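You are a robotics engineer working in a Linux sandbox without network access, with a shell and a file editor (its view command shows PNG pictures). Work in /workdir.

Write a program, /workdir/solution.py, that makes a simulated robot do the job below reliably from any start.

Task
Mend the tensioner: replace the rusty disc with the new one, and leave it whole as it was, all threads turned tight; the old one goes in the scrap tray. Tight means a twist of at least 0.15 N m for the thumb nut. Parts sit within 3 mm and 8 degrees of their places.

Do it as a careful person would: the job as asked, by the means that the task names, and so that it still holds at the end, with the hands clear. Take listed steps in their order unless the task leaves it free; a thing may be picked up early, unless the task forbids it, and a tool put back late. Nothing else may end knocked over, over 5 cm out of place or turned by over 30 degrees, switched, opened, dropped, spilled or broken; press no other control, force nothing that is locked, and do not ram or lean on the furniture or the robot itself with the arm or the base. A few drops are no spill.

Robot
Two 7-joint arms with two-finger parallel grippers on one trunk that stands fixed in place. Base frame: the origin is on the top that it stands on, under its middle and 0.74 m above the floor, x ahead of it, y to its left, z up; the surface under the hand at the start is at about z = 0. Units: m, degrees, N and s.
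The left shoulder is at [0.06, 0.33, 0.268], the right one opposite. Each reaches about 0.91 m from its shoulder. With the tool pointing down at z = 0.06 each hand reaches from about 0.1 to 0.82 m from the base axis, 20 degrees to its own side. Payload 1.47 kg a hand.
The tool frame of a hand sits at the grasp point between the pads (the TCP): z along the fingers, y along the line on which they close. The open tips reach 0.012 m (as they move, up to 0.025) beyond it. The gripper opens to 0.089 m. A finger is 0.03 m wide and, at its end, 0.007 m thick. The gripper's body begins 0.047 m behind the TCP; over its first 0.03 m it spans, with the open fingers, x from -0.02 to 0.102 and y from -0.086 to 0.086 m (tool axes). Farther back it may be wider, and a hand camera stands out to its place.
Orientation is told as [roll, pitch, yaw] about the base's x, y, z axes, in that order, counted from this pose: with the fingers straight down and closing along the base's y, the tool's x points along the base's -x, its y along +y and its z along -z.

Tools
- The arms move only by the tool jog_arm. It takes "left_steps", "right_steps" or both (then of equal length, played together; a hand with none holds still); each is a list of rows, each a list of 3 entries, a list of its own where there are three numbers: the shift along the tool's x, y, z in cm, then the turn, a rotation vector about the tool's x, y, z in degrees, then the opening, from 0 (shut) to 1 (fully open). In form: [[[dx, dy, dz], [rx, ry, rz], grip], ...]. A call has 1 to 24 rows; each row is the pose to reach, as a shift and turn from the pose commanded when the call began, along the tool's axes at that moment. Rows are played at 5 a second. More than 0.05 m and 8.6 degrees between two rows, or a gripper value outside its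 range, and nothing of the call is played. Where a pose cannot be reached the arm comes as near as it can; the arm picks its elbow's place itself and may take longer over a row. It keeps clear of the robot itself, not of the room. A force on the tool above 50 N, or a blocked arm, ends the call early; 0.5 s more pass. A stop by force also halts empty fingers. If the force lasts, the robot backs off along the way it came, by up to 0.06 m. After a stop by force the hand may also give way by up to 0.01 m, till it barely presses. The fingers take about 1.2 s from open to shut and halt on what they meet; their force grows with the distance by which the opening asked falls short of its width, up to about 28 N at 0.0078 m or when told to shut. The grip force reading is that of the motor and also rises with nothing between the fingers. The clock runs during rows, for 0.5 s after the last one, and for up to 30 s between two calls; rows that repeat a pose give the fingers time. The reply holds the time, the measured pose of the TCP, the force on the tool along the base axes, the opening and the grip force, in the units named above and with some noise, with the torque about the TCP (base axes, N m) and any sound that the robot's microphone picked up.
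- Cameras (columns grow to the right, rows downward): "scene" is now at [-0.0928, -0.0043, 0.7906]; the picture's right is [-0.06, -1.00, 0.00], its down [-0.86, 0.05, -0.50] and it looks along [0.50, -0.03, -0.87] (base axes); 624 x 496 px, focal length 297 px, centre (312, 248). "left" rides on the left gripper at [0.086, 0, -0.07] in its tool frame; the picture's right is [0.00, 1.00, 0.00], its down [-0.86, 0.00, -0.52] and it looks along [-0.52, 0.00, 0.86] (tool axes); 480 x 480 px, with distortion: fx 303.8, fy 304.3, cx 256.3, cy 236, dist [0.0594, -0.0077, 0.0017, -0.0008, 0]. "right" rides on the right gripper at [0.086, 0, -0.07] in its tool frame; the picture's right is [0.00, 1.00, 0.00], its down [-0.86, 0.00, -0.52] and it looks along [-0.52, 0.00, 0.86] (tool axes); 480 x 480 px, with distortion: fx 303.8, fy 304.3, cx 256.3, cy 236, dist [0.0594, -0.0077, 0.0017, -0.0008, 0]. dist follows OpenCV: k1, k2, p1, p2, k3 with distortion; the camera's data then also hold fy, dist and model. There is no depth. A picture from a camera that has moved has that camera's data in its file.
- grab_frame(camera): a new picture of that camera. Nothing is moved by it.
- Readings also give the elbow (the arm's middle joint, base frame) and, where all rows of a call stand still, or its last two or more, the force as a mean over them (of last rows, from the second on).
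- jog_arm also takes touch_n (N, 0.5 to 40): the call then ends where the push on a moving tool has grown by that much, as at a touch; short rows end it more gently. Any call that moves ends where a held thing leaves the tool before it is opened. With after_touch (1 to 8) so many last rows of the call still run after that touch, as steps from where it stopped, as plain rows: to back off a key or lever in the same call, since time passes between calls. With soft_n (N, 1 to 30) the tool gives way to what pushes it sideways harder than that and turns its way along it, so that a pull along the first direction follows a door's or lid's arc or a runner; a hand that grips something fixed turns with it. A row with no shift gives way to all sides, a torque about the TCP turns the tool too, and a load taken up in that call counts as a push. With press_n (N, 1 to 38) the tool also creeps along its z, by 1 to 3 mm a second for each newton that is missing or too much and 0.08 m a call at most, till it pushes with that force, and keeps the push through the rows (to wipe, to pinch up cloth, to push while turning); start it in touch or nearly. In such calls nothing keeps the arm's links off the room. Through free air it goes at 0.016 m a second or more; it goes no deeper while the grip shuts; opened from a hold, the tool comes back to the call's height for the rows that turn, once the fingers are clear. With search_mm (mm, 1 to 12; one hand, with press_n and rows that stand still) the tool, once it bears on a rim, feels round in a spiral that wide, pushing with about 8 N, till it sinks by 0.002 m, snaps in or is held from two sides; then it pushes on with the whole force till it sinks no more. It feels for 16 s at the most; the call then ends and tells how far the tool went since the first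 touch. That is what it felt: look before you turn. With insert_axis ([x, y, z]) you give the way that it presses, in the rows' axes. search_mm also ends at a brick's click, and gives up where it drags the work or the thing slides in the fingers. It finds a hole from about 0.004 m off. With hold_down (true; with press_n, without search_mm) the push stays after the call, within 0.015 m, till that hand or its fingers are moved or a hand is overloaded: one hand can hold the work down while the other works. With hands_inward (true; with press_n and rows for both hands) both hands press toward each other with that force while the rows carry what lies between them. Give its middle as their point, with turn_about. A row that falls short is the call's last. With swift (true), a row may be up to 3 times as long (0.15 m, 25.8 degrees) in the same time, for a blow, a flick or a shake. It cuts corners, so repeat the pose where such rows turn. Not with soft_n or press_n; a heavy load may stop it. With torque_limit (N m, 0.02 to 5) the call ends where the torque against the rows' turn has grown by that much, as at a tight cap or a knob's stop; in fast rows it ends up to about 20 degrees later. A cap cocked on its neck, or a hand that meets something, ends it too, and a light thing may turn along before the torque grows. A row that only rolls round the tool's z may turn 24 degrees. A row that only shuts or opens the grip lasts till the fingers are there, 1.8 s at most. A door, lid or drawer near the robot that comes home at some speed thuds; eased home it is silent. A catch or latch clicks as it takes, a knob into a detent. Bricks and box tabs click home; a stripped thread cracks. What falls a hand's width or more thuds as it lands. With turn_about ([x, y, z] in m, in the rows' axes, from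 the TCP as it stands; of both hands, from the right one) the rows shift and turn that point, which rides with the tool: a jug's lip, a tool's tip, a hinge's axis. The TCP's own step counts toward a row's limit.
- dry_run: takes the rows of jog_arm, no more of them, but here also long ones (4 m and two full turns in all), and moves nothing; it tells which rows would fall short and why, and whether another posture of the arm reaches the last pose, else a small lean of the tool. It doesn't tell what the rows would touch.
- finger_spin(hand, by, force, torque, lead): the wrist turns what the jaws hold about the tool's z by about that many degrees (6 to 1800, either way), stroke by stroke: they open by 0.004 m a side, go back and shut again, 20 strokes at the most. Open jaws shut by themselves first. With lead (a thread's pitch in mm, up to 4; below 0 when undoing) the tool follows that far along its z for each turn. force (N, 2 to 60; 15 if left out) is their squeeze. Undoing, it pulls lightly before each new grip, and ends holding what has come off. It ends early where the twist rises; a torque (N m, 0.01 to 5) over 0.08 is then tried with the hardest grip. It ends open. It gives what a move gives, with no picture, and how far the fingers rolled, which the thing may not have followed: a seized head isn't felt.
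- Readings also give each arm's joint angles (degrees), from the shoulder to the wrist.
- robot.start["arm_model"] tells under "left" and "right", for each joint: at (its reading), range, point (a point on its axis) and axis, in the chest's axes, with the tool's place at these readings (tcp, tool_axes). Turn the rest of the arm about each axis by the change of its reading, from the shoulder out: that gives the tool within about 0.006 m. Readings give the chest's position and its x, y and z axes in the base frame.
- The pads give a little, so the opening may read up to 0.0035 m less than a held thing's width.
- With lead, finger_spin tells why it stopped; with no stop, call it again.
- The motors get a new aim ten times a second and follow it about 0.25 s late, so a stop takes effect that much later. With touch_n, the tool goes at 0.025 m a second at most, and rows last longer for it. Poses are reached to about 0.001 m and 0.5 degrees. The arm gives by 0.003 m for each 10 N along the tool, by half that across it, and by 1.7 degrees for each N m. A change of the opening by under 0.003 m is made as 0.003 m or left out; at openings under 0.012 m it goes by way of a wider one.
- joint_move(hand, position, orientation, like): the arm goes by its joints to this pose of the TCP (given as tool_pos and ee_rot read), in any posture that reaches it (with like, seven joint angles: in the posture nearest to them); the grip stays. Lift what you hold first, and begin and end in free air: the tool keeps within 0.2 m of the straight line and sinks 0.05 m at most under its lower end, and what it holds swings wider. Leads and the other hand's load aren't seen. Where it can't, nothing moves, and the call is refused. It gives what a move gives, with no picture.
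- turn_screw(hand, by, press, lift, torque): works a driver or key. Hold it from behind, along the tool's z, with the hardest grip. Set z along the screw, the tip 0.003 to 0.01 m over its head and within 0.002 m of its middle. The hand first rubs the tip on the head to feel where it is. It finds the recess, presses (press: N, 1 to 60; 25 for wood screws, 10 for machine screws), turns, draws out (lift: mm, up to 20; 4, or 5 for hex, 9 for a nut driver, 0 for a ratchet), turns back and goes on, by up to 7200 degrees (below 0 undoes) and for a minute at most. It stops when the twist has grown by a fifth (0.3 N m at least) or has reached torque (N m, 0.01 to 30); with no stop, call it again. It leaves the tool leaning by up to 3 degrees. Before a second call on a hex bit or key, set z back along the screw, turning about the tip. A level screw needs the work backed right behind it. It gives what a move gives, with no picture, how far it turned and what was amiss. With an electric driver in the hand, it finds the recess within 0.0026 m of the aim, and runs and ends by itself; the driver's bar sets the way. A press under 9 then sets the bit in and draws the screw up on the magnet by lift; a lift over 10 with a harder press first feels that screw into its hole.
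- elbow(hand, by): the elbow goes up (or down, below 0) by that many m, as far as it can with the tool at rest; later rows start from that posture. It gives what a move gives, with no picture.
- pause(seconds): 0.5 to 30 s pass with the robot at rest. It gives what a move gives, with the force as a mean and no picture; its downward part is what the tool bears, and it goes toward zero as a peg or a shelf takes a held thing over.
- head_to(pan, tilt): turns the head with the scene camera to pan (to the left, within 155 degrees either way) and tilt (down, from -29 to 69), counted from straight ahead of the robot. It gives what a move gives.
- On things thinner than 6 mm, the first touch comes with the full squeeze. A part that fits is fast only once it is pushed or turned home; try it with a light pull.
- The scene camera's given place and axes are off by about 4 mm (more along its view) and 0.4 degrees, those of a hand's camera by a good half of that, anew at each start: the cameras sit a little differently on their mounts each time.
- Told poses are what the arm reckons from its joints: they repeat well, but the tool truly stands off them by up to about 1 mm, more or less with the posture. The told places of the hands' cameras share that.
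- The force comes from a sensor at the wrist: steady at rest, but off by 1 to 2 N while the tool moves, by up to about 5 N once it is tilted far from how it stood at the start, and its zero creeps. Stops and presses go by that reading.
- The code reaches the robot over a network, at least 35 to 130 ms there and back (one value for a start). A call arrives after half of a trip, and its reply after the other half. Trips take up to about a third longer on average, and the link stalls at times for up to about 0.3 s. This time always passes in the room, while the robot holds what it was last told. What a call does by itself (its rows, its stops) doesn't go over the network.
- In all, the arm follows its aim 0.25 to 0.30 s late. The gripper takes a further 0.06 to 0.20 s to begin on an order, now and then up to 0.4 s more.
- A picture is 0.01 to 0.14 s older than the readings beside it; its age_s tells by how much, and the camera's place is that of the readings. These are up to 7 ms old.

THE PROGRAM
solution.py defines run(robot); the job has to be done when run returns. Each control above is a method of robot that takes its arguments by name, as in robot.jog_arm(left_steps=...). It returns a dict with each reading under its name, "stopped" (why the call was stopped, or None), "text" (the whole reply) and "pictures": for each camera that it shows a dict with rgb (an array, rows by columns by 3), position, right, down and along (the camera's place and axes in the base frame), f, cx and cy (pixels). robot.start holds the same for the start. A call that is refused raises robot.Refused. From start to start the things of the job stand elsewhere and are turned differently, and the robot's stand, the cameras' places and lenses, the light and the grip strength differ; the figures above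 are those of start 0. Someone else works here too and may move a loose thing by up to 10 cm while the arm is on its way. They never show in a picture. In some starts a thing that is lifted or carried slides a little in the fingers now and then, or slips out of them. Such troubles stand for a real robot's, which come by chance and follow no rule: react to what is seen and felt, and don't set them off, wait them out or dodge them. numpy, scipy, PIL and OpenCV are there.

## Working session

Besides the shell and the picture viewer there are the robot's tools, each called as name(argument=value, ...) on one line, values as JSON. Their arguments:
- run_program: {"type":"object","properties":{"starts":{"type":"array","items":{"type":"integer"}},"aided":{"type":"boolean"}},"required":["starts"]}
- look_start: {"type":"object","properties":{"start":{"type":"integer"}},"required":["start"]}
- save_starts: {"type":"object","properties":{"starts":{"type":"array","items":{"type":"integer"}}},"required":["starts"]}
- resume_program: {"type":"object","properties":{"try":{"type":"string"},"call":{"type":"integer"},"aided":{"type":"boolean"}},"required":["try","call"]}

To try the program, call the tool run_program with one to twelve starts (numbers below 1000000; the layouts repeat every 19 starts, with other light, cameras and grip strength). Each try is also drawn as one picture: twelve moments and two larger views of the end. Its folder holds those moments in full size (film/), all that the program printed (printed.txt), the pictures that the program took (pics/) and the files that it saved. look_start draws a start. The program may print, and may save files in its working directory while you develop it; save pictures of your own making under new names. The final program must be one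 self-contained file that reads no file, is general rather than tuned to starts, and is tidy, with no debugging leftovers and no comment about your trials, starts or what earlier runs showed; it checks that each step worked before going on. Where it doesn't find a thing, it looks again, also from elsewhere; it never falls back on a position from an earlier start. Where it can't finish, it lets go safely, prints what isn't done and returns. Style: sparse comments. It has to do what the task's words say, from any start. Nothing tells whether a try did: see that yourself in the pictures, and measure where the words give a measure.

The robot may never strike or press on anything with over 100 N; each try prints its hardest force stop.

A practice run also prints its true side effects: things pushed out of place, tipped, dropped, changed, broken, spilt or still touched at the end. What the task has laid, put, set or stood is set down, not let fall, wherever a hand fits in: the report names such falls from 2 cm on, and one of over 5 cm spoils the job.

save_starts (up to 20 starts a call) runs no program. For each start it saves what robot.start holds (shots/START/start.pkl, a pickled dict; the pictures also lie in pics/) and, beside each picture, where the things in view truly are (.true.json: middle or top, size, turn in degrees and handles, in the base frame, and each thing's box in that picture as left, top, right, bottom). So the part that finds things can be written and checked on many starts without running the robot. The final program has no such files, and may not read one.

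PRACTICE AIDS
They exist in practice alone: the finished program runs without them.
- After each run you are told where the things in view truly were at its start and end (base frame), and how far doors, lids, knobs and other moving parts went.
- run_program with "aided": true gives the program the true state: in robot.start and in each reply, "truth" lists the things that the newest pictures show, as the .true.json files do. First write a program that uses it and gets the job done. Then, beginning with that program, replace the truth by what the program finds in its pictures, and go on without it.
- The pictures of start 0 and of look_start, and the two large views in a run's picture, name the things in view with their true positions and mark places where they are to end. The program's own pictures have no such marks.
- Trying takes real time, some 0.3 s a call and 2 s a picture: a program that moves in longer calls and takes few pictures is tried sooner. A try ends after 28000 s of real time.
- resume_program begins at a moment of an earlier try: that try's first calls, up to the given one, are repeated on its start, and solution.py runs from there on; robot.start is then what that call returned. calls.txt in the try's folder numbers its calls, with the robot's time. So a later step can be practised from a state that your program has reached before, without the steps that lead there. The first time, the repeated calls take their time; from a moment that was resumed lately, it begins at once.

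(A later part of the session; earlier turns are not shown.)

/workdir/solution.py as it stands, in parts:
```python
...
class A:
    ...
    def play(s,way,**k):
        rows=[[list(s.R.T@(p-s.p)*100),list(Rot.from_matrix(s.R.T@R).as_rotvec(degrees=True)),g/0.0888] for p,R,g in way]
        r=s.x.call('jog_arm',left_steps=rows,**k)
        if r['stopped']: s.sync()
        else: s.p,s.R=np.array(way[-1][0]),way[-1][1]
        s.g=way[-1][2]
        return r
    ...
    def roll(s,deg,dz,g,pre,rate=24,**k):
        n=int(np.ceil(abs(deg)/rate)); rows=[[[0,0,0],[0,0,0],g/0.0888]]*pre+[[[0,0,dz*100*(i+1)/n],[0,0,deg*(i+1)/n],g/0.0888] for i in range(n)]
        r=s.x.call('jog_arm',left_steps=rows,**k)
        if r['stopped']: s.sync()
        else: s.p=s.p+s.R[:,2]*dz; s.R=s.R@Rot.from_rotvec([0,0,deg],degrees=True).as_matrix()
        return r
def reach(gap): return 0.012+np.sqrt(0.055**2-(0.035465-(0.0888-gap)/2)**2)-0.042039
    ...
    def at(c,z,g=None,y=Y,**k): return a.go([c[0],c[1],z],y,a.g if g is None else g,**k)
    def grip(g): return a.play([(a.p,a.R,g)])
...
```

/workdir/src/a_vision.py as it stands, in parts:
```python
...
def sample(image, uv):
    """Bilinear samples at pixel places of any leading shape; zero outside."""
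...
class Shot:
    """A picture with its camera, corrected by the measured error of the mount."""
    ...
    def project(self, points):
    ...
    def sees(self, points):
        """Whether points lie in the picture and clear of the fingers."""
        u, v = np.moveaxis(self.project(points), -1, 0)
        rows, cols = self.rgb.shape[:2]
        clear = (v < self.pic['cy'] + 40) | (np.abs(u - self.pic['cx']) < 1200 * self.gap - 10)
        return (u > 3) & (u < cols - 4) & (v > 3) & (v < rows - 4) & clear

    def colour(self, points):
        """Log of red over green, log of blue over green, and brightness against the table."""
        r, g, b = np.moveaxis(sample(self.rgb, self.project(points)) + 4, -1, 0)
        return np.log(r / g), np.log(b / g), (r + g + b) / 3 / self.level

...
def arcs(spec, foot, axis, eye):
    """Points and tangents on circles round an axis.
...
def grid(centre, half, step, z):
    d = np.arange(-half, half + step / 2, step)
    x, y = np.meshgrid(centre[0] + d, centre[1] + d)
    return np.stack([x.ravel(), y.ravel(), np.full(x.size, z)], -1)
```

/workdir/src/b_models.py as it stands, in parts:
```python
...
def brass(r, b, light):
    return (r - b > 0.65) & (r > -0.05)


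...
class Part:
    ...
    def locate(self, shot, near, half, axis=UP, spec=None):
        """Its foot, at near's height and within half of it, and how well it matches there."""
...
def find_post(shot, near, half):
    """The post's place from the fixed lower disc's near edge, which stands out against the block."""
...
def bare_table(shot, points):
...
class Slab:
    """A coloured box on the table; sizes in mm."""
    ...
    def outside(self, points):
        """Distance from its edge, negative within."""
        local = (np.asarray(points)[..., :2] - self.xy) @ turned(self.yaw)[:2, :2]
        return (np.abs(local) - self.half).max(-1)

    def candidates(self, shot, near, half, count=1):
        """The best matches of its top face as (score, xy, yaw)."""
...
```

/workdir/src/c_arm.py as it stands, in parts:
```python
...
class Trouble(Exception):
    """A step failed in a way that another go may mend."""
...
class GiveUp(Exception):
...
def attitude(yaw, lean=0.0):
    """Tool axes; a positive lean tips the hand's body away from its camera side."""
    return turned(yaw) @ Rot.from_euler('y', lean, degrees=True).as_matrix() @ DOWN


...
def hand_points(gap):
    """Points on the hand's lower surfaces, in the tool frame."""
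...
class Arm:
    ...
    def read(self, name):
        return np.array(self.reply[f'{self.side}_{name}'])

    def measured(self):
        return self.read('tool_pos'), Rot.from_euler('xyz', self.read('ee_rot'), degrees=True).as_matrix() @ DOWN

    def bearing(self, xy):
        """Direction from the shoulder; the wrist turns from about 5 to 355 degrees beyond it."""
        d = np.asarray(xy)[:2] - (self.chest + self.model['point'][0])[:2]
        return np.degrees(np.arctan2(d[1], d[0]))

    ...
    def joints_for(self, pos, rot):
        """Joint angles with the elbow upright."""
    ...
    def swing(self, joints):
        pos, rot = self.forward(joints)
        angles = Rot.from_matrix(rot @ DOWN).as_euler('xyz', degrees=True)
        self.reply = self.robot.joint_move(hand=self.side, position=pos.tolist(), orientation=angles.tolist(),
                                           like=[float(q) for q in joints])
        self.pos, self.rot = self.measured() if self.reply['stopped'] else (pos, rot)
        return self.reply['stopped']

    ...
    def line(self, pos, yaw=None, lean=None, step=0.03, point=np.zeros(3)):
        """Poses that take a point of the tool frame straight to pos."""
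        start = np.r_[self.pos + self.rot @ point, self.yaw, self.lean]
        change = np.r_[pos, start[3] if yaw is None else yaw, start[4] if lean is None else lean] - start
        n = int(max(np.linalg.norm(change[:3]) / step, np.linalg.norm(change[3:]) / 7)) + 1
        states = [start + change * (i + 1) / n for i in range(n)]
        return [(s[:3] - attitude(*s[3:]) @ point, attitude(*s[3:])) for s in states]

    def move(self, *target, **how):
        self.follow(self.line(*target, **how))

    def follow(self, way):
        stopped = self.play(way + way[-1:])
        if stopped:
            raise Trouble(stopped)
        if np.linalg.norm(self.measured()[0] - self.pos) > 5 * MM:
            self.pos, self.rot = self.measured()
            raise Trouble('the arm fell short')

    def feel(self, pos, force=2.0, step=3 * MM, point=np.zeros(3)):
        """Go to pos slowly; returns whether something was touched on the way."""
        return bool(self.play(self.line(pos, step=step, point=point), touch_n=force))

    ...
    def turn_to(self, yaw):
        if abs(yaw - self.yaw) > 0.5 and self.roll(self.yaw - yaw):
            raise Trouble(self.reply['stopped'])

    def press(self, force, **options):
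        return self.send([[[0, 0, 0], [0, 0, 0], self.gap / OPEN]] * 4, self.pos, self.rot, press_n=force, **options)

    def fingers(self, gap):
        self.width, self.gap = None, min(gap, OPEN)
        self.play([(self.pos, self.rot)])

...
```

```bash
cd /workdir; cat > src/d_table.py <<'E'
class Table:
    """What stands where, as far as it has been seen."""

    CELL, MIDDLE, HALF = 2 * MM, (0.33, 0.03), 0.36

    def __init__(self):
        self.block = Slab('tensioner block', 100, 80, 25, green)
        self.holder = Slab('disc holder', 70, 70, 8, blue)
        self.tray = Slab('scrap tray', 100, 80, 18, red)
        self.stack = [LOWER, OLD, CUP, SPRING, RING, NUT]
        self.loose = {}
        self.cells = grid(self.MIDDLE, self.HALF, self.CELL, 0)
        self.shape = (int(round(np.sqrt(len(self.cells)))),) * 2
        self.free = self.clear = self.wall = None

    def lookup(self, image, points):
        return sample(image, (np.asarray(points)[..., :2] - self.cells[0, :2]) / self.CELL)

    def distance(self, mask):
        return cv2.distanceTransform(mask.reshape(self.shape).astype(np.uint8), cv2.DIST_L2, 5) * self.CELL

    def chart(self, shots):
        """Map the bare table and, the first time, the things that are no part of the job."""
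        seen = np.any([shot.sees(self.cells) for shot in shots], 0)
        bare = np.any([shot.sees(self.cells) & bare_table(shot, self.cells) for shot in shots], 0)
        _, labels, stats, _ = cv2.connectedComponentsWithStats((self.distance(bare) > 0.012).astype(np.uint8))
        wide = (labels > 0) & (stats[labels, cv2.CC_STAT_AREA] > 1000)
        bare = (self.distance(~wide) < 0.013).ravel()
        self.free = self.distance(bare)
        if self.clear is None:
            ours = np.any([slab.outside(self.cells) < 0.03 for slab in (self.block, self.holder, self.tray)], 0)
            other = seen & ~bare & ~ours
            self.clear = self.distance(~other)
            # The leaflet is the one wide thing beyond the block; it leans back.
            beyond = other & (self.cells[:, 0] > self.block.xy[0] + 0.05) & (np.abs(self.cells[:, 1] - 0.05) < 0.2)
            rows = beyond.reshape(self.shape).sum(0)
            front = self.cells[np.argmax(rows > 60), 0] if rows.max() > 60 else np.inf
            self.wall = front

    def floor(self, points):
        """Height of the flat surface that a part would rest on."""
        inside = [slab.outside(points) < 0 for slab in (self.block, self.holder, self.tray)]
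        return np.select(inside, [self.block.height, self.holder.height, 4 * MM], 0.0)

    def height(self, points, margin, skip=()):
        """An upper bound on the height of whatever stands within margin of the points."""
        xy = points[..., :2]
        other = self.lookup(self.clear, points) < margin + MM
        inside = np.abs(xy - self.MIDDLE).max(-1) < self.HALF - 0.01
        levels = [0.026 * (other & inside), 1.7 * (xy[..., 0] + margin - self.wall).clip(0, 0.16)]
        levels += [slab.height * (slab.outside(xy) < margin) for slab in (self.block, self.holder)]
        edge = self.tray.outside(xy)
        levels.append(np.where(edge > -0.008 - margin, self.tray.height, 4 * MM) * (edge < margin))
        columns = [(self.block.xy, 3 * MM, POST_TOP), (self.holder.xy, 9 * MM, 0.016), (self.holder.xy, 2 * MM, 0.025)]
        columns += [(self.block.xy, part.radius, part.seat + part.height) for part in self.stack if part not in skip]
        for part, (foot, axis) in self.loose.items():
            if part not in skip:
                middle, flat = foot + axis * part.height / 2, abs(axis[2]) > 0.9
                columns.append((middle[:2], part.radius + (0 if flat else 4 * MM),
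                                middle[2] + (part.height / 2 if flat else part.radius)))
        levels += [top * (np.linalg.norm(xy - place, axis=-1) < radius + margin) for place, radius, top in columns]
        return np.max(levels, 0)

    def room(self, points, margin, skip=()):
        return (points[..., 2] - self.height(points, margin, skip)).min(-1)
E
cat > src/e_job.py <<'E'
WORK_YAW = 20.0
HOVER = 0.135
TIGHT = 0.21
LOOKOUTS = [(0.34, 0.02), (0.23, 0.05), (0.30, -0.14), (0.30, 0.20)]


class Job:
    def __init__(self, robot):
        self.robot = robot
        self.arm = Arm(robot, 'left')
        self.table = Table()
        self.mount, self.white = np.zeros(6), None
        self.held, self.grasp = None, np.zeros(3)
        self.overview = {}
        self.scrapped = self.tight = False

    @property
    def post(self):
        return self.table.block.xy

    # Looking

    def look(self):
        pic = self.robot.grab_frame(camera='left')['pictures']['left']
        if self.white is None:
            pixels = pic['rgb'][:260].reshape(-1, 3) + 4.0
            self.white = np.median(pixels / pixels.mean(1, keepdims=True), 0)
        return Shot(pic, self.mount, self.white, float(self.arm.read('finger_gap')))

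    def look_from(self, xy):
        self.travel(at(xy, 0.30), max(0.0, self.arm.bearing(xy) + 15))
        return self.look()

    def survey(self):
        """Find the block, the holder and the tray from above, and chart the table."""
        table, shots = self.table, {}
        best = {slab: (0.0,) for slab in (table.block, table.holder, table.tray)}
        top = CUP if table.stack[-1] is SPRING else table.stack[-1]
        for xy in LOOKOUTS:
            shot = shots[xy] = self.look_from(xy)
            for slab in best:
                for score, place, yaw in slab.candidates(shot, table.MIDDLE, 0.28, 3 if slab is table.block else 1):
                    if slab is table.block:
                        foot, match = top.locate(shot, at(place, top.seat), 0.012)
                        score, place = min(score, match + 0.25), foot
                    if score > best[slab][0]:
                        best[slab] = (score, place, yaw)
            if len(shots) > 1 and all(found[0] > 0.75 for found in best.values()):
                break
        for slab, found in best.items():
            if found[0] < 0.55:
                raise Trouble(f'the {slab.name} is not to be seen')
            if slab.xy is None or np.linalg.norm(found[1][:2] - slab.xy) > 3 * MM:
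                slab.place(*found[1:])
        table.chart(shots.values())
        self.overview = {**shots, **self.overview}
        return shots

    def calibrate(self):
        """Measure the camera's mount and the post's place from views of the nut all round."""
        low, shots, marks = self.arm.bearing(self.post), [], []
        top = NUT.seat + NUT.height
        for z, yaw in ((0.19, WORK_YAW), (0.19, low + 240), (0.125, low + 290), (0.125, low + 180), (0.125, WORK_YAW)):
            if shots:
                self.arm.turn_to(yaw)
            self.travel(at(self.post, z), yaw, floor=0.11)
            shot = self.look()
            foot, match = NUT.locate(shot, at(self.post, NUT.seat), 0.014)
            if match < 0.3:
                raise Trouble('the nut is not where it was seen')
            hole = fit(lambda x: [(shot, *arcs([(x[2], 0, 0, 180)], at(x, top), UP, shot.eye))],
                       [*foot[:2], 3.25], [MM, MM, 0.15])
            shots.append(shot)
            marks.append(shot.project(at(hole, top)))

        def misfit(x):
            for shot in shots:
                shot.mount(x[:6])
            off = [(shot.project(at(x[6:], top)) - mark) / 0.3 for shot, mark in zip(shots, marks)]
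            return np.concatenate(off + [x[:3] / 0.003, x[3:6] / 0.005])

        result = least_squares(misfit, np.r_[np.zeros(6), self.post], x_scale=MM)
        if np.abs(result.fun[:-6]).max() > 4:
            raise Trouble('the views of the nut disagree')
        self.mount, self.table.block.xy = result.x[:6], result.x[6:]
        for shot in self.overview.values():
            shot.mount(self.mount)

    def over_post(self):
        """Bring the hand over the post, wherever the block now stands, and look at it."""
        for _ in range(4):
            self.travel(at(self.post, HOVER), WORK_YAW)
            shot = self.look()
            xy, match = find_post(shot, self.post, 0.008)
            shift = np.linalg.norm(xy - self.post)
            if match < 0.62:
                self.survey()
            elif shift > 2 * MM:
                self.table.block.xy = xy
            else:
                self.table.block.xy = xy if shift > MM else (self.post + xy) / 2
                return shot
        raise Trouble('the post is not to be seen')

    def height_on_post(self, shot, part):
        """The height of a part's foot on the post, or None if it is not there."""
        feet = np.array([at(self.post + (dx, dy), z) for z in np.arange(part.seat - 2 * MM, POST_TOP + MM, 0.4 * MM)
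                         for dx in (-0.3 * MM, 0, 0.3 * MM) for dy in (-0.6 * MM, 0, 0.6 * MM)])
        scores = part.score(shot, feet)
        return feet[np.argmax(scores), 2] if scores.max() > 0.42 else None

    def spring_in_cup(self, shot, foot):
        coils = arcs([(8.3, 15, 0, 60), (8.3, 19, 0, 60)], foot, UP, shot.eye)[0]
        return brass(*shot.colour(coils)).mean() < 0.2

    # Moving

    def travel(self, pos, yaw, floor=0.11):
        """Go to pos, keeping the fingertips above floor on the way and the hand over what stands there."""
        arm = self.arm
        points = hand_points(float(arm.read('finger_gap')))
        if self.held:
            points = np.vstack([points, arcs([(self.held.radius / MM, 0, 0, 180), (0, 0, 0, 30)],
                                             self.grasp, -UP, np.ones(3))[0]])
        if np.linalg.norm(pos[:2] - arm.pos[:2]) < 4 * MM and abs(yaw - arm.yaw) < 3:
            if np.linalg.norm(pos - arm.pos) > 0.3 * MM:
                arm.move(pos, yaw)
            return
        way = arm.line(pos, yaw, 0.0, step=0.015 if self.held else 0.03)
        way = [(arm.pos, arm.rot)] + way
        need = np.full(len(way), floor + points[:, 2].max())
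        if self.table.wall is not None:
            for i, (p, r) in enumerate(way):
                need[i] = max(need[i], p[2] - self.table.room(p + points @ r.T, 0.012, [self.held]) + 0.008)
        need = np.maximum(need, [p[2] for p, _ in way])
        need = np.maximum(need, np.maximum(np.r_[need[1:], 0], np.r_[0, need[:-1]]) - 0.008)
        need = np.minimum(np.maximum.accumulate(need), np.maximum.accumulate(need[::-1])[::-1])
        path, last = [], arm.pos
        for p, r in [(at(p, z), r) for (p, r), z in zip(way, need)] + way[-1:]:
            n = int(np.ceil(np.linalg.norm(p - last) / (0.02 if self.held else 0.04)))
            path += [(last + (p - last) * (i + 1) / n, r) for i in range(n)] or [(p, r)]
            last = p
        arm.follow(path)

    def best_yaw(self, part, pos, gap):
        """The hand's turn, nearest the usual one, that leaves it room at pos."""
        low = self.arm.bearing(pos)
        yaws = sorted((y for y in WORK_YAW + np.arange(-90, 340, 10) if low + 20 < y < low + 335),
                      key=lambda y: abs(y - WORK_YAW))
        for margin in (0.012, 0.007, 0.003, 0.0):
            rooms = self.table.room(np.array([pos + hand_points(gap) @ attitude(y).T for y in yaws]), margin,
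                                    [part, SPRING] if part is CUP else [part])
            if rooms.max() > -MM:
                return yaws[np.argmax(rooms > -MM)], margin
        return yaws[np.argmax(rooms)], -1

    # Taking and leaving parts

    def close_on(self, part, foot, tips):
        """Lower the open fingers round a part and grip it."""
        arm = self.arm
        target = at(foot, tips + reach(2 * part.radius))
        if arm.feel(target, step=5 * MM):
            if arm.pos[2] > target[2] + 2 * MM:
                raise Trouble(f'the fingers met something beside the {part.name}')
            arm.move(at(foot, arm.pos[2] + 0.7 * MM))
        arm.grip(part)
        pos, rot = arm.measured()
        self.held, self.grasp = part, rot.T @ (foot - pos) * (1, 0, 1)

    def unscrew(self, foot):
        arm = self.arm
        start = arm.bearing(self.post) + 40
        arm.turn_to(start)
        self.close_on(NUT, foot, foot[2] + NUT.tips)
        risen = foot[2] - NUT.seat
        for _ in range(18):
            if arm.roll(-270, -0.75 * PITCH):
                raise Trouble('the nut would not turn')
            risen += 0.75 * PITCH
            here = at(self.post, arm.pos[2])
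            if risen > 4.5 * MM:
                if not arm.feel(here + 4 * MM * UP, force=4, step=2 * MM):
                    arm.move(at(self.post, HOVER))
                    arm.turn_to(WORK_YAW)
                    return
                arm.move(here)
            arm.fingers(2 * NUT.radius + 0.008)
            arm.turn_to(start)
            arm.grip(NUT)
        raise Trouble('the nut does not come off')

    def take_off(self, part):
        arm, stack = self.arm, self.table.stack
        arm.fingers(2 * part.radius + 0.014)
        z = self.height_on_post(self.over_post(), part)
        if z is None:
            del stack[stack.index(part):]
            raise Trouble(f'the {part.name} is not on the post')
        foot = at(self.post, z if z > part.seat + 1.5 * MM else part.seat)
        if part is NUT:
            self.tight = False
            self.unscrew(foot)
        else:
            self.close_on(part, foot, max(foot[2] + part.tips, OLD.seat))
            if arm.feel(arm.pos + 6 * MM * UP, force=5):
                raise Trouble(f'the {part.name} does not lift')
            arm.move(at(self.post, POST_TOP + 0.008), point=self.grasp, step=0.015)
        del stack[stack.index(part):]

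    def free_spot(self, part):
        """A bare place near the block, with room for the hand."""
        table, cells = self.table, self.table.cells[::7]
        space = np.minimum(table.lookup(table.free, cells),
                           np.min([slab.outside(cells) for slab in (table.block, table.holder, table.tray)], 0))
        for other, (foot, _) in table.loose.items():
            space = np.minimum(space, np.linalg.norm((cells - foot)[:, :2], axis=1) - other.radius)
        reachable = (cells[:, 0] > 0.17) & (np.linalg.norm(cells[:, :2] - (0.06, 0.33), axis=1) > 0.22)
        cost = np.linalg.norm(cells[:, :2] - self.post, axis=1) + 6 * (0.046 - space).clip(0) + ~reachable
        for i in np.argsort(cost)[:400:4]:
            pos = at(cells[i], part.tips + reach(2 * part.radius))
            if self.best_yaw(part, pos, 2 * part.radius + 0.014) == (WORK_YAW, 0.012):
                return cells[i]
        raise Trouble('no room on the table')

    def set_down(self, spot):
        arm, part = self.arm, self.held
        arm.move(spot + 0.012 * UP, point=self.grasp, step=0.015)
        if not arm.feel(spot - 5 * MM * UP, step=2 * MM, point=self.grasp):
            raise Trouble('the table is not where it should be')
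        arm.fingers(2 * part.radius + 0.012)
        self.held = None
        self.table.loose[part] = (spot, UP)
        arm.move(at(arm.pos, spot[2] + 0.06))
        return self.refind(part, self.look(), 0.012)

    def refind(self, part, shot, half):
        foot, match = part.locate(shot, self.table.loose[part][0], half)
        if match < 0.55:
            del self.table.loose[part]
            return False
        self.table.loose[part] = (foot, UP)
        return True

    def park(self):
        part = self.held
        for _ in range(4):
            spot = self.free_spot(part)
            self.travel(at(spot, 0.05) - attitude(WORK_YAW) @ self.grasp, WORK_YAW, floor=0.035)
            patch = grid(spot, 0.016, 0.004, 0)
            if bare_table(self.look(), patch).mean() > 0.6:
                return self.set_down(spot)
            self.survey()
        raise Trouble('no bare place on the table')

    def scrap(self):
        tray = self.table.tray
        for _ in range(4):
            self.travel(at(tray.xy, HOVER), WORK_YAW, floor=0.035)
            match, xy, yaw = tray.candidates(self.look(), tray.xy, 0.02)[0]
            if match > 0.6 and np.linalg.norm(xy - tray.xy) < 0.01:
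                tray.place(xy, yaw)
                break
            self.survey()
        else:
            raise Trouble('the tray is not to be seen')
        pos = at(tray.xy, 4 * MM + self.grasp[2])
        self.travel(pos + 0.035 * UP, self.best_yaw(OLD, pos, 0.044)[0], floor=0.035)
        self.scrapped = self.set_down(at(tray.xy, 4 * MM))

    def seek(self, part):
        """Find a part that is not where it was last seen."""
        table = self.table
        shots = self.survey()
        places = []
        for shot in shots.values():
            feet = grid(table.MIDDLE, 0.3, 1.5 * MM, 0)
            feet = feet[shot.sees(feet) & (feet[:, 0] < table.wall)]
            feet[:, 2] = table.floor(feet)
            feet = np.vstack([feet, grid(table.holder.xy, 6 * MM, 1.5 * MM, 0.016)])
            scores = np.concatenate([part.score(shot, f, blur=1.0) for f in np.array_split(feet, 40)])
            places.append((scores.max(), feet[np.argmax(scores)]))
        score, foot = max(places, key=lambda p: p[0])
        if score < 0.45:
            raise GiveUp(f'the {part.name} is lost')
        table.loose[part] = (foot, UP)

    def pick_up(self, part):
        arm, table = self.arm, self.table
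        gap = 2 * part.radius + 0.014
        arm.fingers(gap)
        for _ in range(6):
            if part not in table.loose:
                self.seek(part)
            foot = table.loose[part][0]
            tips = max(foot[2] + part.tips, table.floor(foot) + 0.6 * MM)
            yaw, _ = self.best_yaw(part, at(foot, tips + reach(gap)), gap)
            self.travel(at(foot, max(foot[2] + part.height, 0.026) + 0.032), yaw)
            if self.refind(part, self.look(), 0.015) and np.linalg.norm(table.loose[part][0] - foot) < 3 * MM:
                break
        else:
            raise Trouble(f'the {part.name} is not to be seen')
        foot = table.loose[part][0]
        arm.move(at(foot, arm.pos[2]))
        self.close_on(part, foot, tips)
        self.seen, match = self.in_hand(self.look())
        if match < 0.35:
            raise Trouble(f'the {part.name} sits badly in the fingers')
        self.grasp = self.seen.copy()
        del table.loose[part]
        arm.move(arm.pos + 0.02 * UP, step=0.008)

    def in_hand(self, shot):
        """Where the held part's foot seems to be in the tool frame, taken at its known depth."""
        pos, rot = self.arm.measured()
        foot, match = self.held.locate(shot, pos + rot @ self.grasp, 6 * MM, -rot[:, 2], self.held.held)
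        return rot.T @ (foot - pos), match

    def put_on(self, part):
        arm, table = self.arm, self.table
        self.travel(at(self.post, HOVER), WORK_YAW, floor=0.035)
        seen, match = self.in_hand(self.over_post())
        slide = seen[0] - self.seen[0]
        self.grasp = seen if slide < 0.8 * MM else self.seen + slide * UP
        if part is NUT:
            arm.turn_to(arm.bearing(self.post) + 310)
        arm.move(at(self.post, POST_TOP + 5 * MM), point=self.grasp, step=0.01)
        end = POST_TOP - 8 * MM if part is NUT else part.seat - 2 * MM
        way = arm.line(at(self.post, POST_TOP - 4 * MM), step=1.6 * MM, point=self.grasp)
        way += [(way[-1][0] - UP * d, arm.rot) for d in np.linspace(0, POST_TOP - 4 * MM - end, 13)[1:]]
        arm.play(way, touch_n=2.0)
        limit = POST_TOP - 1.5 * MM if part is NUT else part.seat + 6 * MM
        if self.foot_height() > limit:
            arm.press(6, search_mm=3)
        if part is NUT:
            table.stack.append(NUT)
            return self.screw_on()
        if self.foot_height() > limit:
            raise Trouble(f'the {part.name} does not go down the post')
        arm.fingers(2 * part.radius + 0.012)
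        self.held = None
        table.stack.append(part)
        arm.move(at(arm.pos, HOVER))
        shot = self.over_post()
        z = self.height_on_post(shot, part)
        if z is None or z > part.seat + 2 * MM:
            raise GiveUp(f'the {part.name} does not sit')
        if part is CUP and self.spring_in_cup(shot, at(self.post, CUP.seat)):
            table.stack.append(SPRING)

    def foot_height(self):
        pos, rot = self.arm.measured()
        return (pos + rot @ self.grasp)[2]

    def screw_on(self):
        arm = self.arm
        start, z = arm.yaw, arm.pos[2]
        arm.follow(arm.line(at(self.post, self.foot_height() - 1.2 * PITCH), start - 270, point=self.grasp))
        if not arm.feel(arm.pos + 3 * MM * UP, force=3, step=1.5 * MM):
            raise GiveUp('the thread has not caught')
        for stroke in range(1, 14):
            arm.move(at(self.post, z - 0.75 * PITCH * stroke), start - 270, 0)
            arm.fingers(2 * NUT.radius + 0.008)
            self.held = None
            arm.turn_to(start)
            arm.grip(NUT)
            if arm.roll(270, 0.75 * PITCH, rate=24 if stroke < 6 else 12, torque_limit=0.2):
                if -arm.read('torque')[2] > TIGHT:
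                    self.tight = True
                    break
        arm.fingers(0.04)
        arm.move(at(arm.pos, HOVER))
        arm.turn_to(WORK_YAW)
        self.height_on_post(self.over_post(), NUT)

    # The job

    def prepare(self):
        Arm(self.robot, 'right').swing([0, -30, 0, 112, 0, 98, -140])
        self.arm.swing(self.arm.joints_for(at(LOOKOUTS[0], 0.30), attitude(0)))
        self.survey()
        self.calibrate()
        self.table.loose[NEW] = (at(self.table.holder.xy, 0.016), UP)

    def step(self):
        """Do the next thing that is due; returns False when nothing is."""
        fitted = self.table.stack[1:]
        if fitted != MENDED[:len(fitted)]:
            part = CUP if fitted[-1] is SPRING else fitted[-1]
            self.take_off(part)
            self.scrap() if part is OLD else self.park()
        elif not self.scrapped:
            self.pick_up(OLD)
            self.scrap()
        elif len(fitted) < len(MENDED):
            self.pick_up(MENDED[len(fitted)])
            self.put_on(MENDED[len(fitted)])
        else:
            return False
        return True

    def regroup(self, trouble):
        arm, part = self.arm, self.held
        arm.fingers(float(arm.read('finger_gap')) + 0.012 if arm.width else 0.046)
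        self.held = None
        arm.move(at(arm.pos, max(arm.pos[2], HOVER)))
        if part and part not in self.table.stack and isinstance(trouble, Dropped):
            self.table.loose.pop(part, None)
            shot = self.over_post()
            if self.height_on_post(shot, part) is not None:
                self.table.stack.append(part)
                if part is CUP and self.spring_in_cup(shot, at(self.post, CUP.seat)):
                    self.table.stack.append(SPRING)

    def work(self):
        self.prepare()
        for _ in range(20):
            try:
                if not self.step():
                    break
            except Trouble as trouble:
                print('trouble:', trouble)
                self.regroup(trouble)
        self.travel(at(LOOKOUTS[0], 0.30), 0)


def run(robot):
    job = Job(robot)
    try:
        job.work()
    except (GiveUp, Trouble) as why:
        print('Not done:', why)
E
cat > dev/wrap.py <<'E'


import inspect as _inspect, pickle as _pickle, traceback as _tb, os as _os
_run = run
_LOG, _OUT = [], []
def _f(v):
    if isinstance(v, (tuple, list)): return '(' + ', '.join(_f(a) for a in v) + ')'
    if isinstance(v, np.ndarray): return str(np.round(v * (1000 if np.abs(v).max() < 0.9 else 1), 1))
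    if isinstance(v, (float, np.floating)): return '%.4g' % v
    if isinstance(v, (Part, Slab)): return v.name
    if isinstance(v, (Shot, dict)): return '.'
    return str(v)
def _say(*a): _OUT.append(' '.join(str(x) for x in a))
def _spy(owner, name, args=True):
    f = getattr(owner, name, None) if not isinstance(owner, dict) else owner.get(name)
    if f is None: return
    def g(*a, **k):
        r = f(*a, **k)
        _say('      =', name, _f([x for x in a if isinstance(x, (Part, Slab))]), _f(r))
        return r
    if isinstance(owner, dict): owner[name] = g
    else: setattr(owner, name, g)
class _Robot:
    def __init__(s, r): s._r, s.start, s.Refused, s.n, s.last, s.T = r, r.start, r.Refused, 0, r.start, {}
    def __getattr__(s, name):
        def call(**k):
            where = [f.function for f in _inspect.stack(0)[1:] if f.function not in ('g', 'send', 'play', 'follow', 'run', 'work', 'step', '<module>')][:3]
            arm = _JOB[0].arm if _JOB else None
            r = getattr(s._r, name)(**k); s.n += 1
            if name == 'grab_frame':
                t = r.get('truth'); t = t.get('things') if isinstance(t, dict) else t
                j = _JOB[0]; ch = []
                for x in t or []:
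                    if 'centre' not in x: continue
                    o = s.T.get(x['name']); s.T[x['name']] = x
                    if o and (np.abs(np.subtract(o['centre'], x['centre'])).max() > 0.0011 or abs(o['tilt'] - x['tilt']) > 1):
                        ch.append('%s %s y%d t%d' % (x['name'], np.round(np.array(x['centre']) * 1000).astype(int), x['yaw'], x['tilt']))
                _LOG.append(dict(n=s.n, where=where, cam=k['camera'], truth=t, read={a: b for a, b in s.last.items() if a not in ('pictures', 'truth', 'arm_model')},
                                 mount=j.mount.copy(), white=j.white, post=None if j.post is None else j.post.copy(), held=j.held and j.held.name, grasp=j.grasp.copy(),
                                 stack=[p.name for p in j.table.stack]))
                _say('%3d PIC' % s.n, '<'.join(where[1:]), '; '.join(ch))
            else:
                s.last = r; h = 'right' if 'right_steps' in k or k.get('hand') == 'right' else 'left'
                extra = [l for l in r['text'].split('\n') if not l.startswith(('left_', 'right_', 'clock', 'chest', 'head pan', 'left joints', 'right joints'))]
                _say('%3d %5.1f' % (s.n, r['clock']), '<'.join(where), _f(np.array(r[h + '_tool_pos'])), r[h + '_ee_rot'], 'F', r[h + '_force'], 'T', r[h + '_torque'][2], 'g', r[h + '_finger_gap'],
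                     'q3 %d q7 %d' % (r[h + '_joint angles'][2], r[h + '_joint angles'][6]), ' | '.join(e.replace('; the commanded pose is now the measured one', '').replace('the force on the tool changed by as much as was asked', 'touch') for e in extra))
            return r
        return call
_JOB = []
_init = Job.__init__
def _newinit(self, robot):
    _init(self, robot); _JOB.append(self)
Job.__init__ = _newinit
_print = print
def print(*a):
    _say('!!!', *a); _print('[%d]' % _ROB[0].n, *a)
_tinit = Trouble.__init__
def _newt(self, *a):
    _tinit(self, *a); print('T:', type(self).__name__, *a)
Trouble.__init__ = _newt
_ROB = []
for _n in ('height_on_post', 'spring_in_cup', 'in_hand', 'best_yaw_', 'free_spot', 'foot_height', 'dial_error', 'examine', 'suspects', 'twist'): _spy(Job, _n)
_spy(Part, 'locate'); _spy(globals(), 'find_post')
def run(robot):
    _ROB.append(_Robot(robot))
    try:
        (globals().get('experiment') or _run)(_ROB[0])
    except BaseException:
        _print(_tb.format_exc()[-900:])
    j = _JOB[0]
    _say('mount', j.mount * 1000, 'wall', j.table.wall)
    _print('END', _ROB[0].last['clock'], [p.name for p in j.table.stack[1:]] == [p.name for p in MENDED], 'tight', j.tight, 'scrapped', j.scrapped)
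    open('trace.txt', 'w').write('\n'.join(_OUT) + '\n'); _pickle.dump(_LOG, open('log.pkl', 'wb'))
E
cat > dev/build.sh <<'E'
#!/bin/bash
# usage: build.sh [final|dev] [experiment file]
cd /workdir
python3 - "$@" <<'P'
import sys,glob
parts=[open(f).read().rstrip('\n')+'\n' for f in sorted(glob.glob('src/[a-z]_*.py'))]
s='\n\n'.join(parts)
if len(sys.argv)<2 or sys.argv[1]!='final':
    if len(sys.argv)>2: s+='\n\n'+open(sys.argv[2]).read()
    s+=open('dev/wrap.py').read()
compile(s,'solution.py','exec')
open('solution.py','w').write(s); print(len(s.split('\n')),'lines')
P
E
chmod +x dev/build.sh; dev/build.sh; python3 -c "import solution"
```

```text
1038 lines
```

run_program(starts=[2,9], aided=true)

```text
start 2: the program ran to its end; ended at 384 s after 226 calls; force stops 0; side effects: none; picture: runs/007_start2/film.png
truly, at the start (base frame, m): tensioner block middle [0.396, 0.058, 0.048], turned -61.0 degrees; new disc middle [0.447, -0.103, 0.019], turned -93.0 degrees; spring cup middle [0.395, 0.058, 0.059], turned -61.0 degrees; number ring middle [0.395, 0.058, 0.082], turned -61.0 degrees; thumb nut middle [0.396, 0.058, 0.093], turned -61.0 degrees; rusty disc middle [0.395, 0.058, 0.053], turned -61.0 degrees; scrap tray top [0.298, -0.083, 0.004], turned -90.0 degrees; parts board middle [0.358, 0.207, 0.013], turned 0.0 degrees; spare disc holder middle [0.447, -0.103, 0.013], turned -93.0 degrees; short frame clamp middle [0.438, 0.362, 0.007], turned -102.0 degrees; scrap tray middle [0.298, -0.083, 0.009], turned -90.0 degrees; tensioner leaflet middle [0.618, 0.008, 0.133], turned -87.0 degrees; long frame clamp middle [0.298, 0.362, 0.007], turned -2.0 degrees; patchwork strip middle [0.453, 0.537, 0.027], turned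 -90.0 degrees; border frame middle [0.313, 0.537, 0.018], turned -90.0 degrees
truly, at the end (base frame, m): tensioner block middle [0.396, 0.058, 0.048], turned -61.0 degrees; new disc middle [0.396, 0.058, 0.052], turned -91.0 degrees; spring cup middle [0.395, 0.058, 0.059], turned -59.0 degrees; tension spring middle [0.396, 0.056, 0.068], turned -53.0 degrees; number ring middle [0.396, 0.059, 0.082], turned -61.0 degrees; thumb nut middle [0.396, 0.058, 0.093], turned -158.0 degrees; rusty disc middle [0.297, -0.081, 0.007], turned -60.0 degrees; scrap tray top [0.298, -0.083, 0.004], turned -90.0 degrees; scrap tray middle [0.298, -0.083, 0.009], turned -90.0 degrees; spare disc holder middle [0.447, -0.103, 0.013], turned -93.0 degrees; tensioner leaflet middle [0.618, 0.008, 0.133], turned -87.0 degrees; parts board middle [0.358, 0.207, 0.013], turned 0.0 degrees
END 384.4 True tight True scrapped True

start 9: the program ran to its end; ended at 375 s after 219 calls; force stops 0; side effects: none; picture: runs/007_start9/film.png
truly, at the start (base frame, m): tensioner block middle [0.335, 0.034, 0.048], turned -127.0 degrees; new disc middle [0.419, -0.115, 0.019], turned -113.0 degrees; spring cup middle [0.335, 0.034, 0.059], turned -127.0 degrees; number ring middle [0.335, 0.034, 0.082], turned -127.0 degrees; thumb nut middle [0.335, 0.034, 0.093], turned -127.0 degrees; rusty disc middle [0.335, 0.034, 0.053], turned -127.0 degrees; scrap tray top [0.298, -0.133, 0.004], turned -90.0 degrees; parts board middle [0.358, 0.157, 0.013], turned 0.0 degrees; short frame clamp middle [0.438, 0.312, 0.007], turned -102.0 degrees; scrap tray middle [0.298, -0.133, 0.009], turned -90.0 degrees; tensioner leaflet middle [0.592, 0.0, 0.133], turned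 -91.0 degrees; spare disc holder middle [0.419, -0.115, 0.013], turned -113.0 degrees; long frame clamp middle [0.298, 0.312, 0.007], turned -2.0 degrees; patchwork strip middle [0.453, 0.487, 0.027], turned -90.0 degrees; border frame middle [0.313, 0.487, 0.018], turned -90.0 degrees
truly, at the end (base frame, m): tensioner block middle [0.335, 0.034, 0.048], turned -128.0 degrees; new disc middle [0.335, 0.034, 0.052], turned -116.0 degrees; spring cup middle [0.334, 0.034, 0.059], turned -127.0 degrees; number ring middle [0.334, 0.034, 0.082], turned -128.0 degrees; thumb nut middle [0.335, 0.034, 0.093], turned -131.0 degrees; rusty disc middle [0.298, -0.132, 0.007], turned -147.0 degrees; scrap tray top [0.298, -0.133, 0.004], turned -90.0 degrees; parts board middle [0.358, 0.157, 0.013], turned 0.0 degrees; tensioner leaflet middle [0.592, 0.0, 0.133], turned -91.0 degrees; spare disc holder middle [0.418, -0.115, 0.013], turned -113.0 degrees; scrap tray middle [0.298, -0.133, 0.009], turned -90.0 degrees; long frame clamp middle [0.298, 0.312, 0.007], turned -2.0 degrees; short frame clamp middle [0.438, 0.312, 0.007], turned -102.0 degrees
END 375.2 True tight True scrapped True
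```

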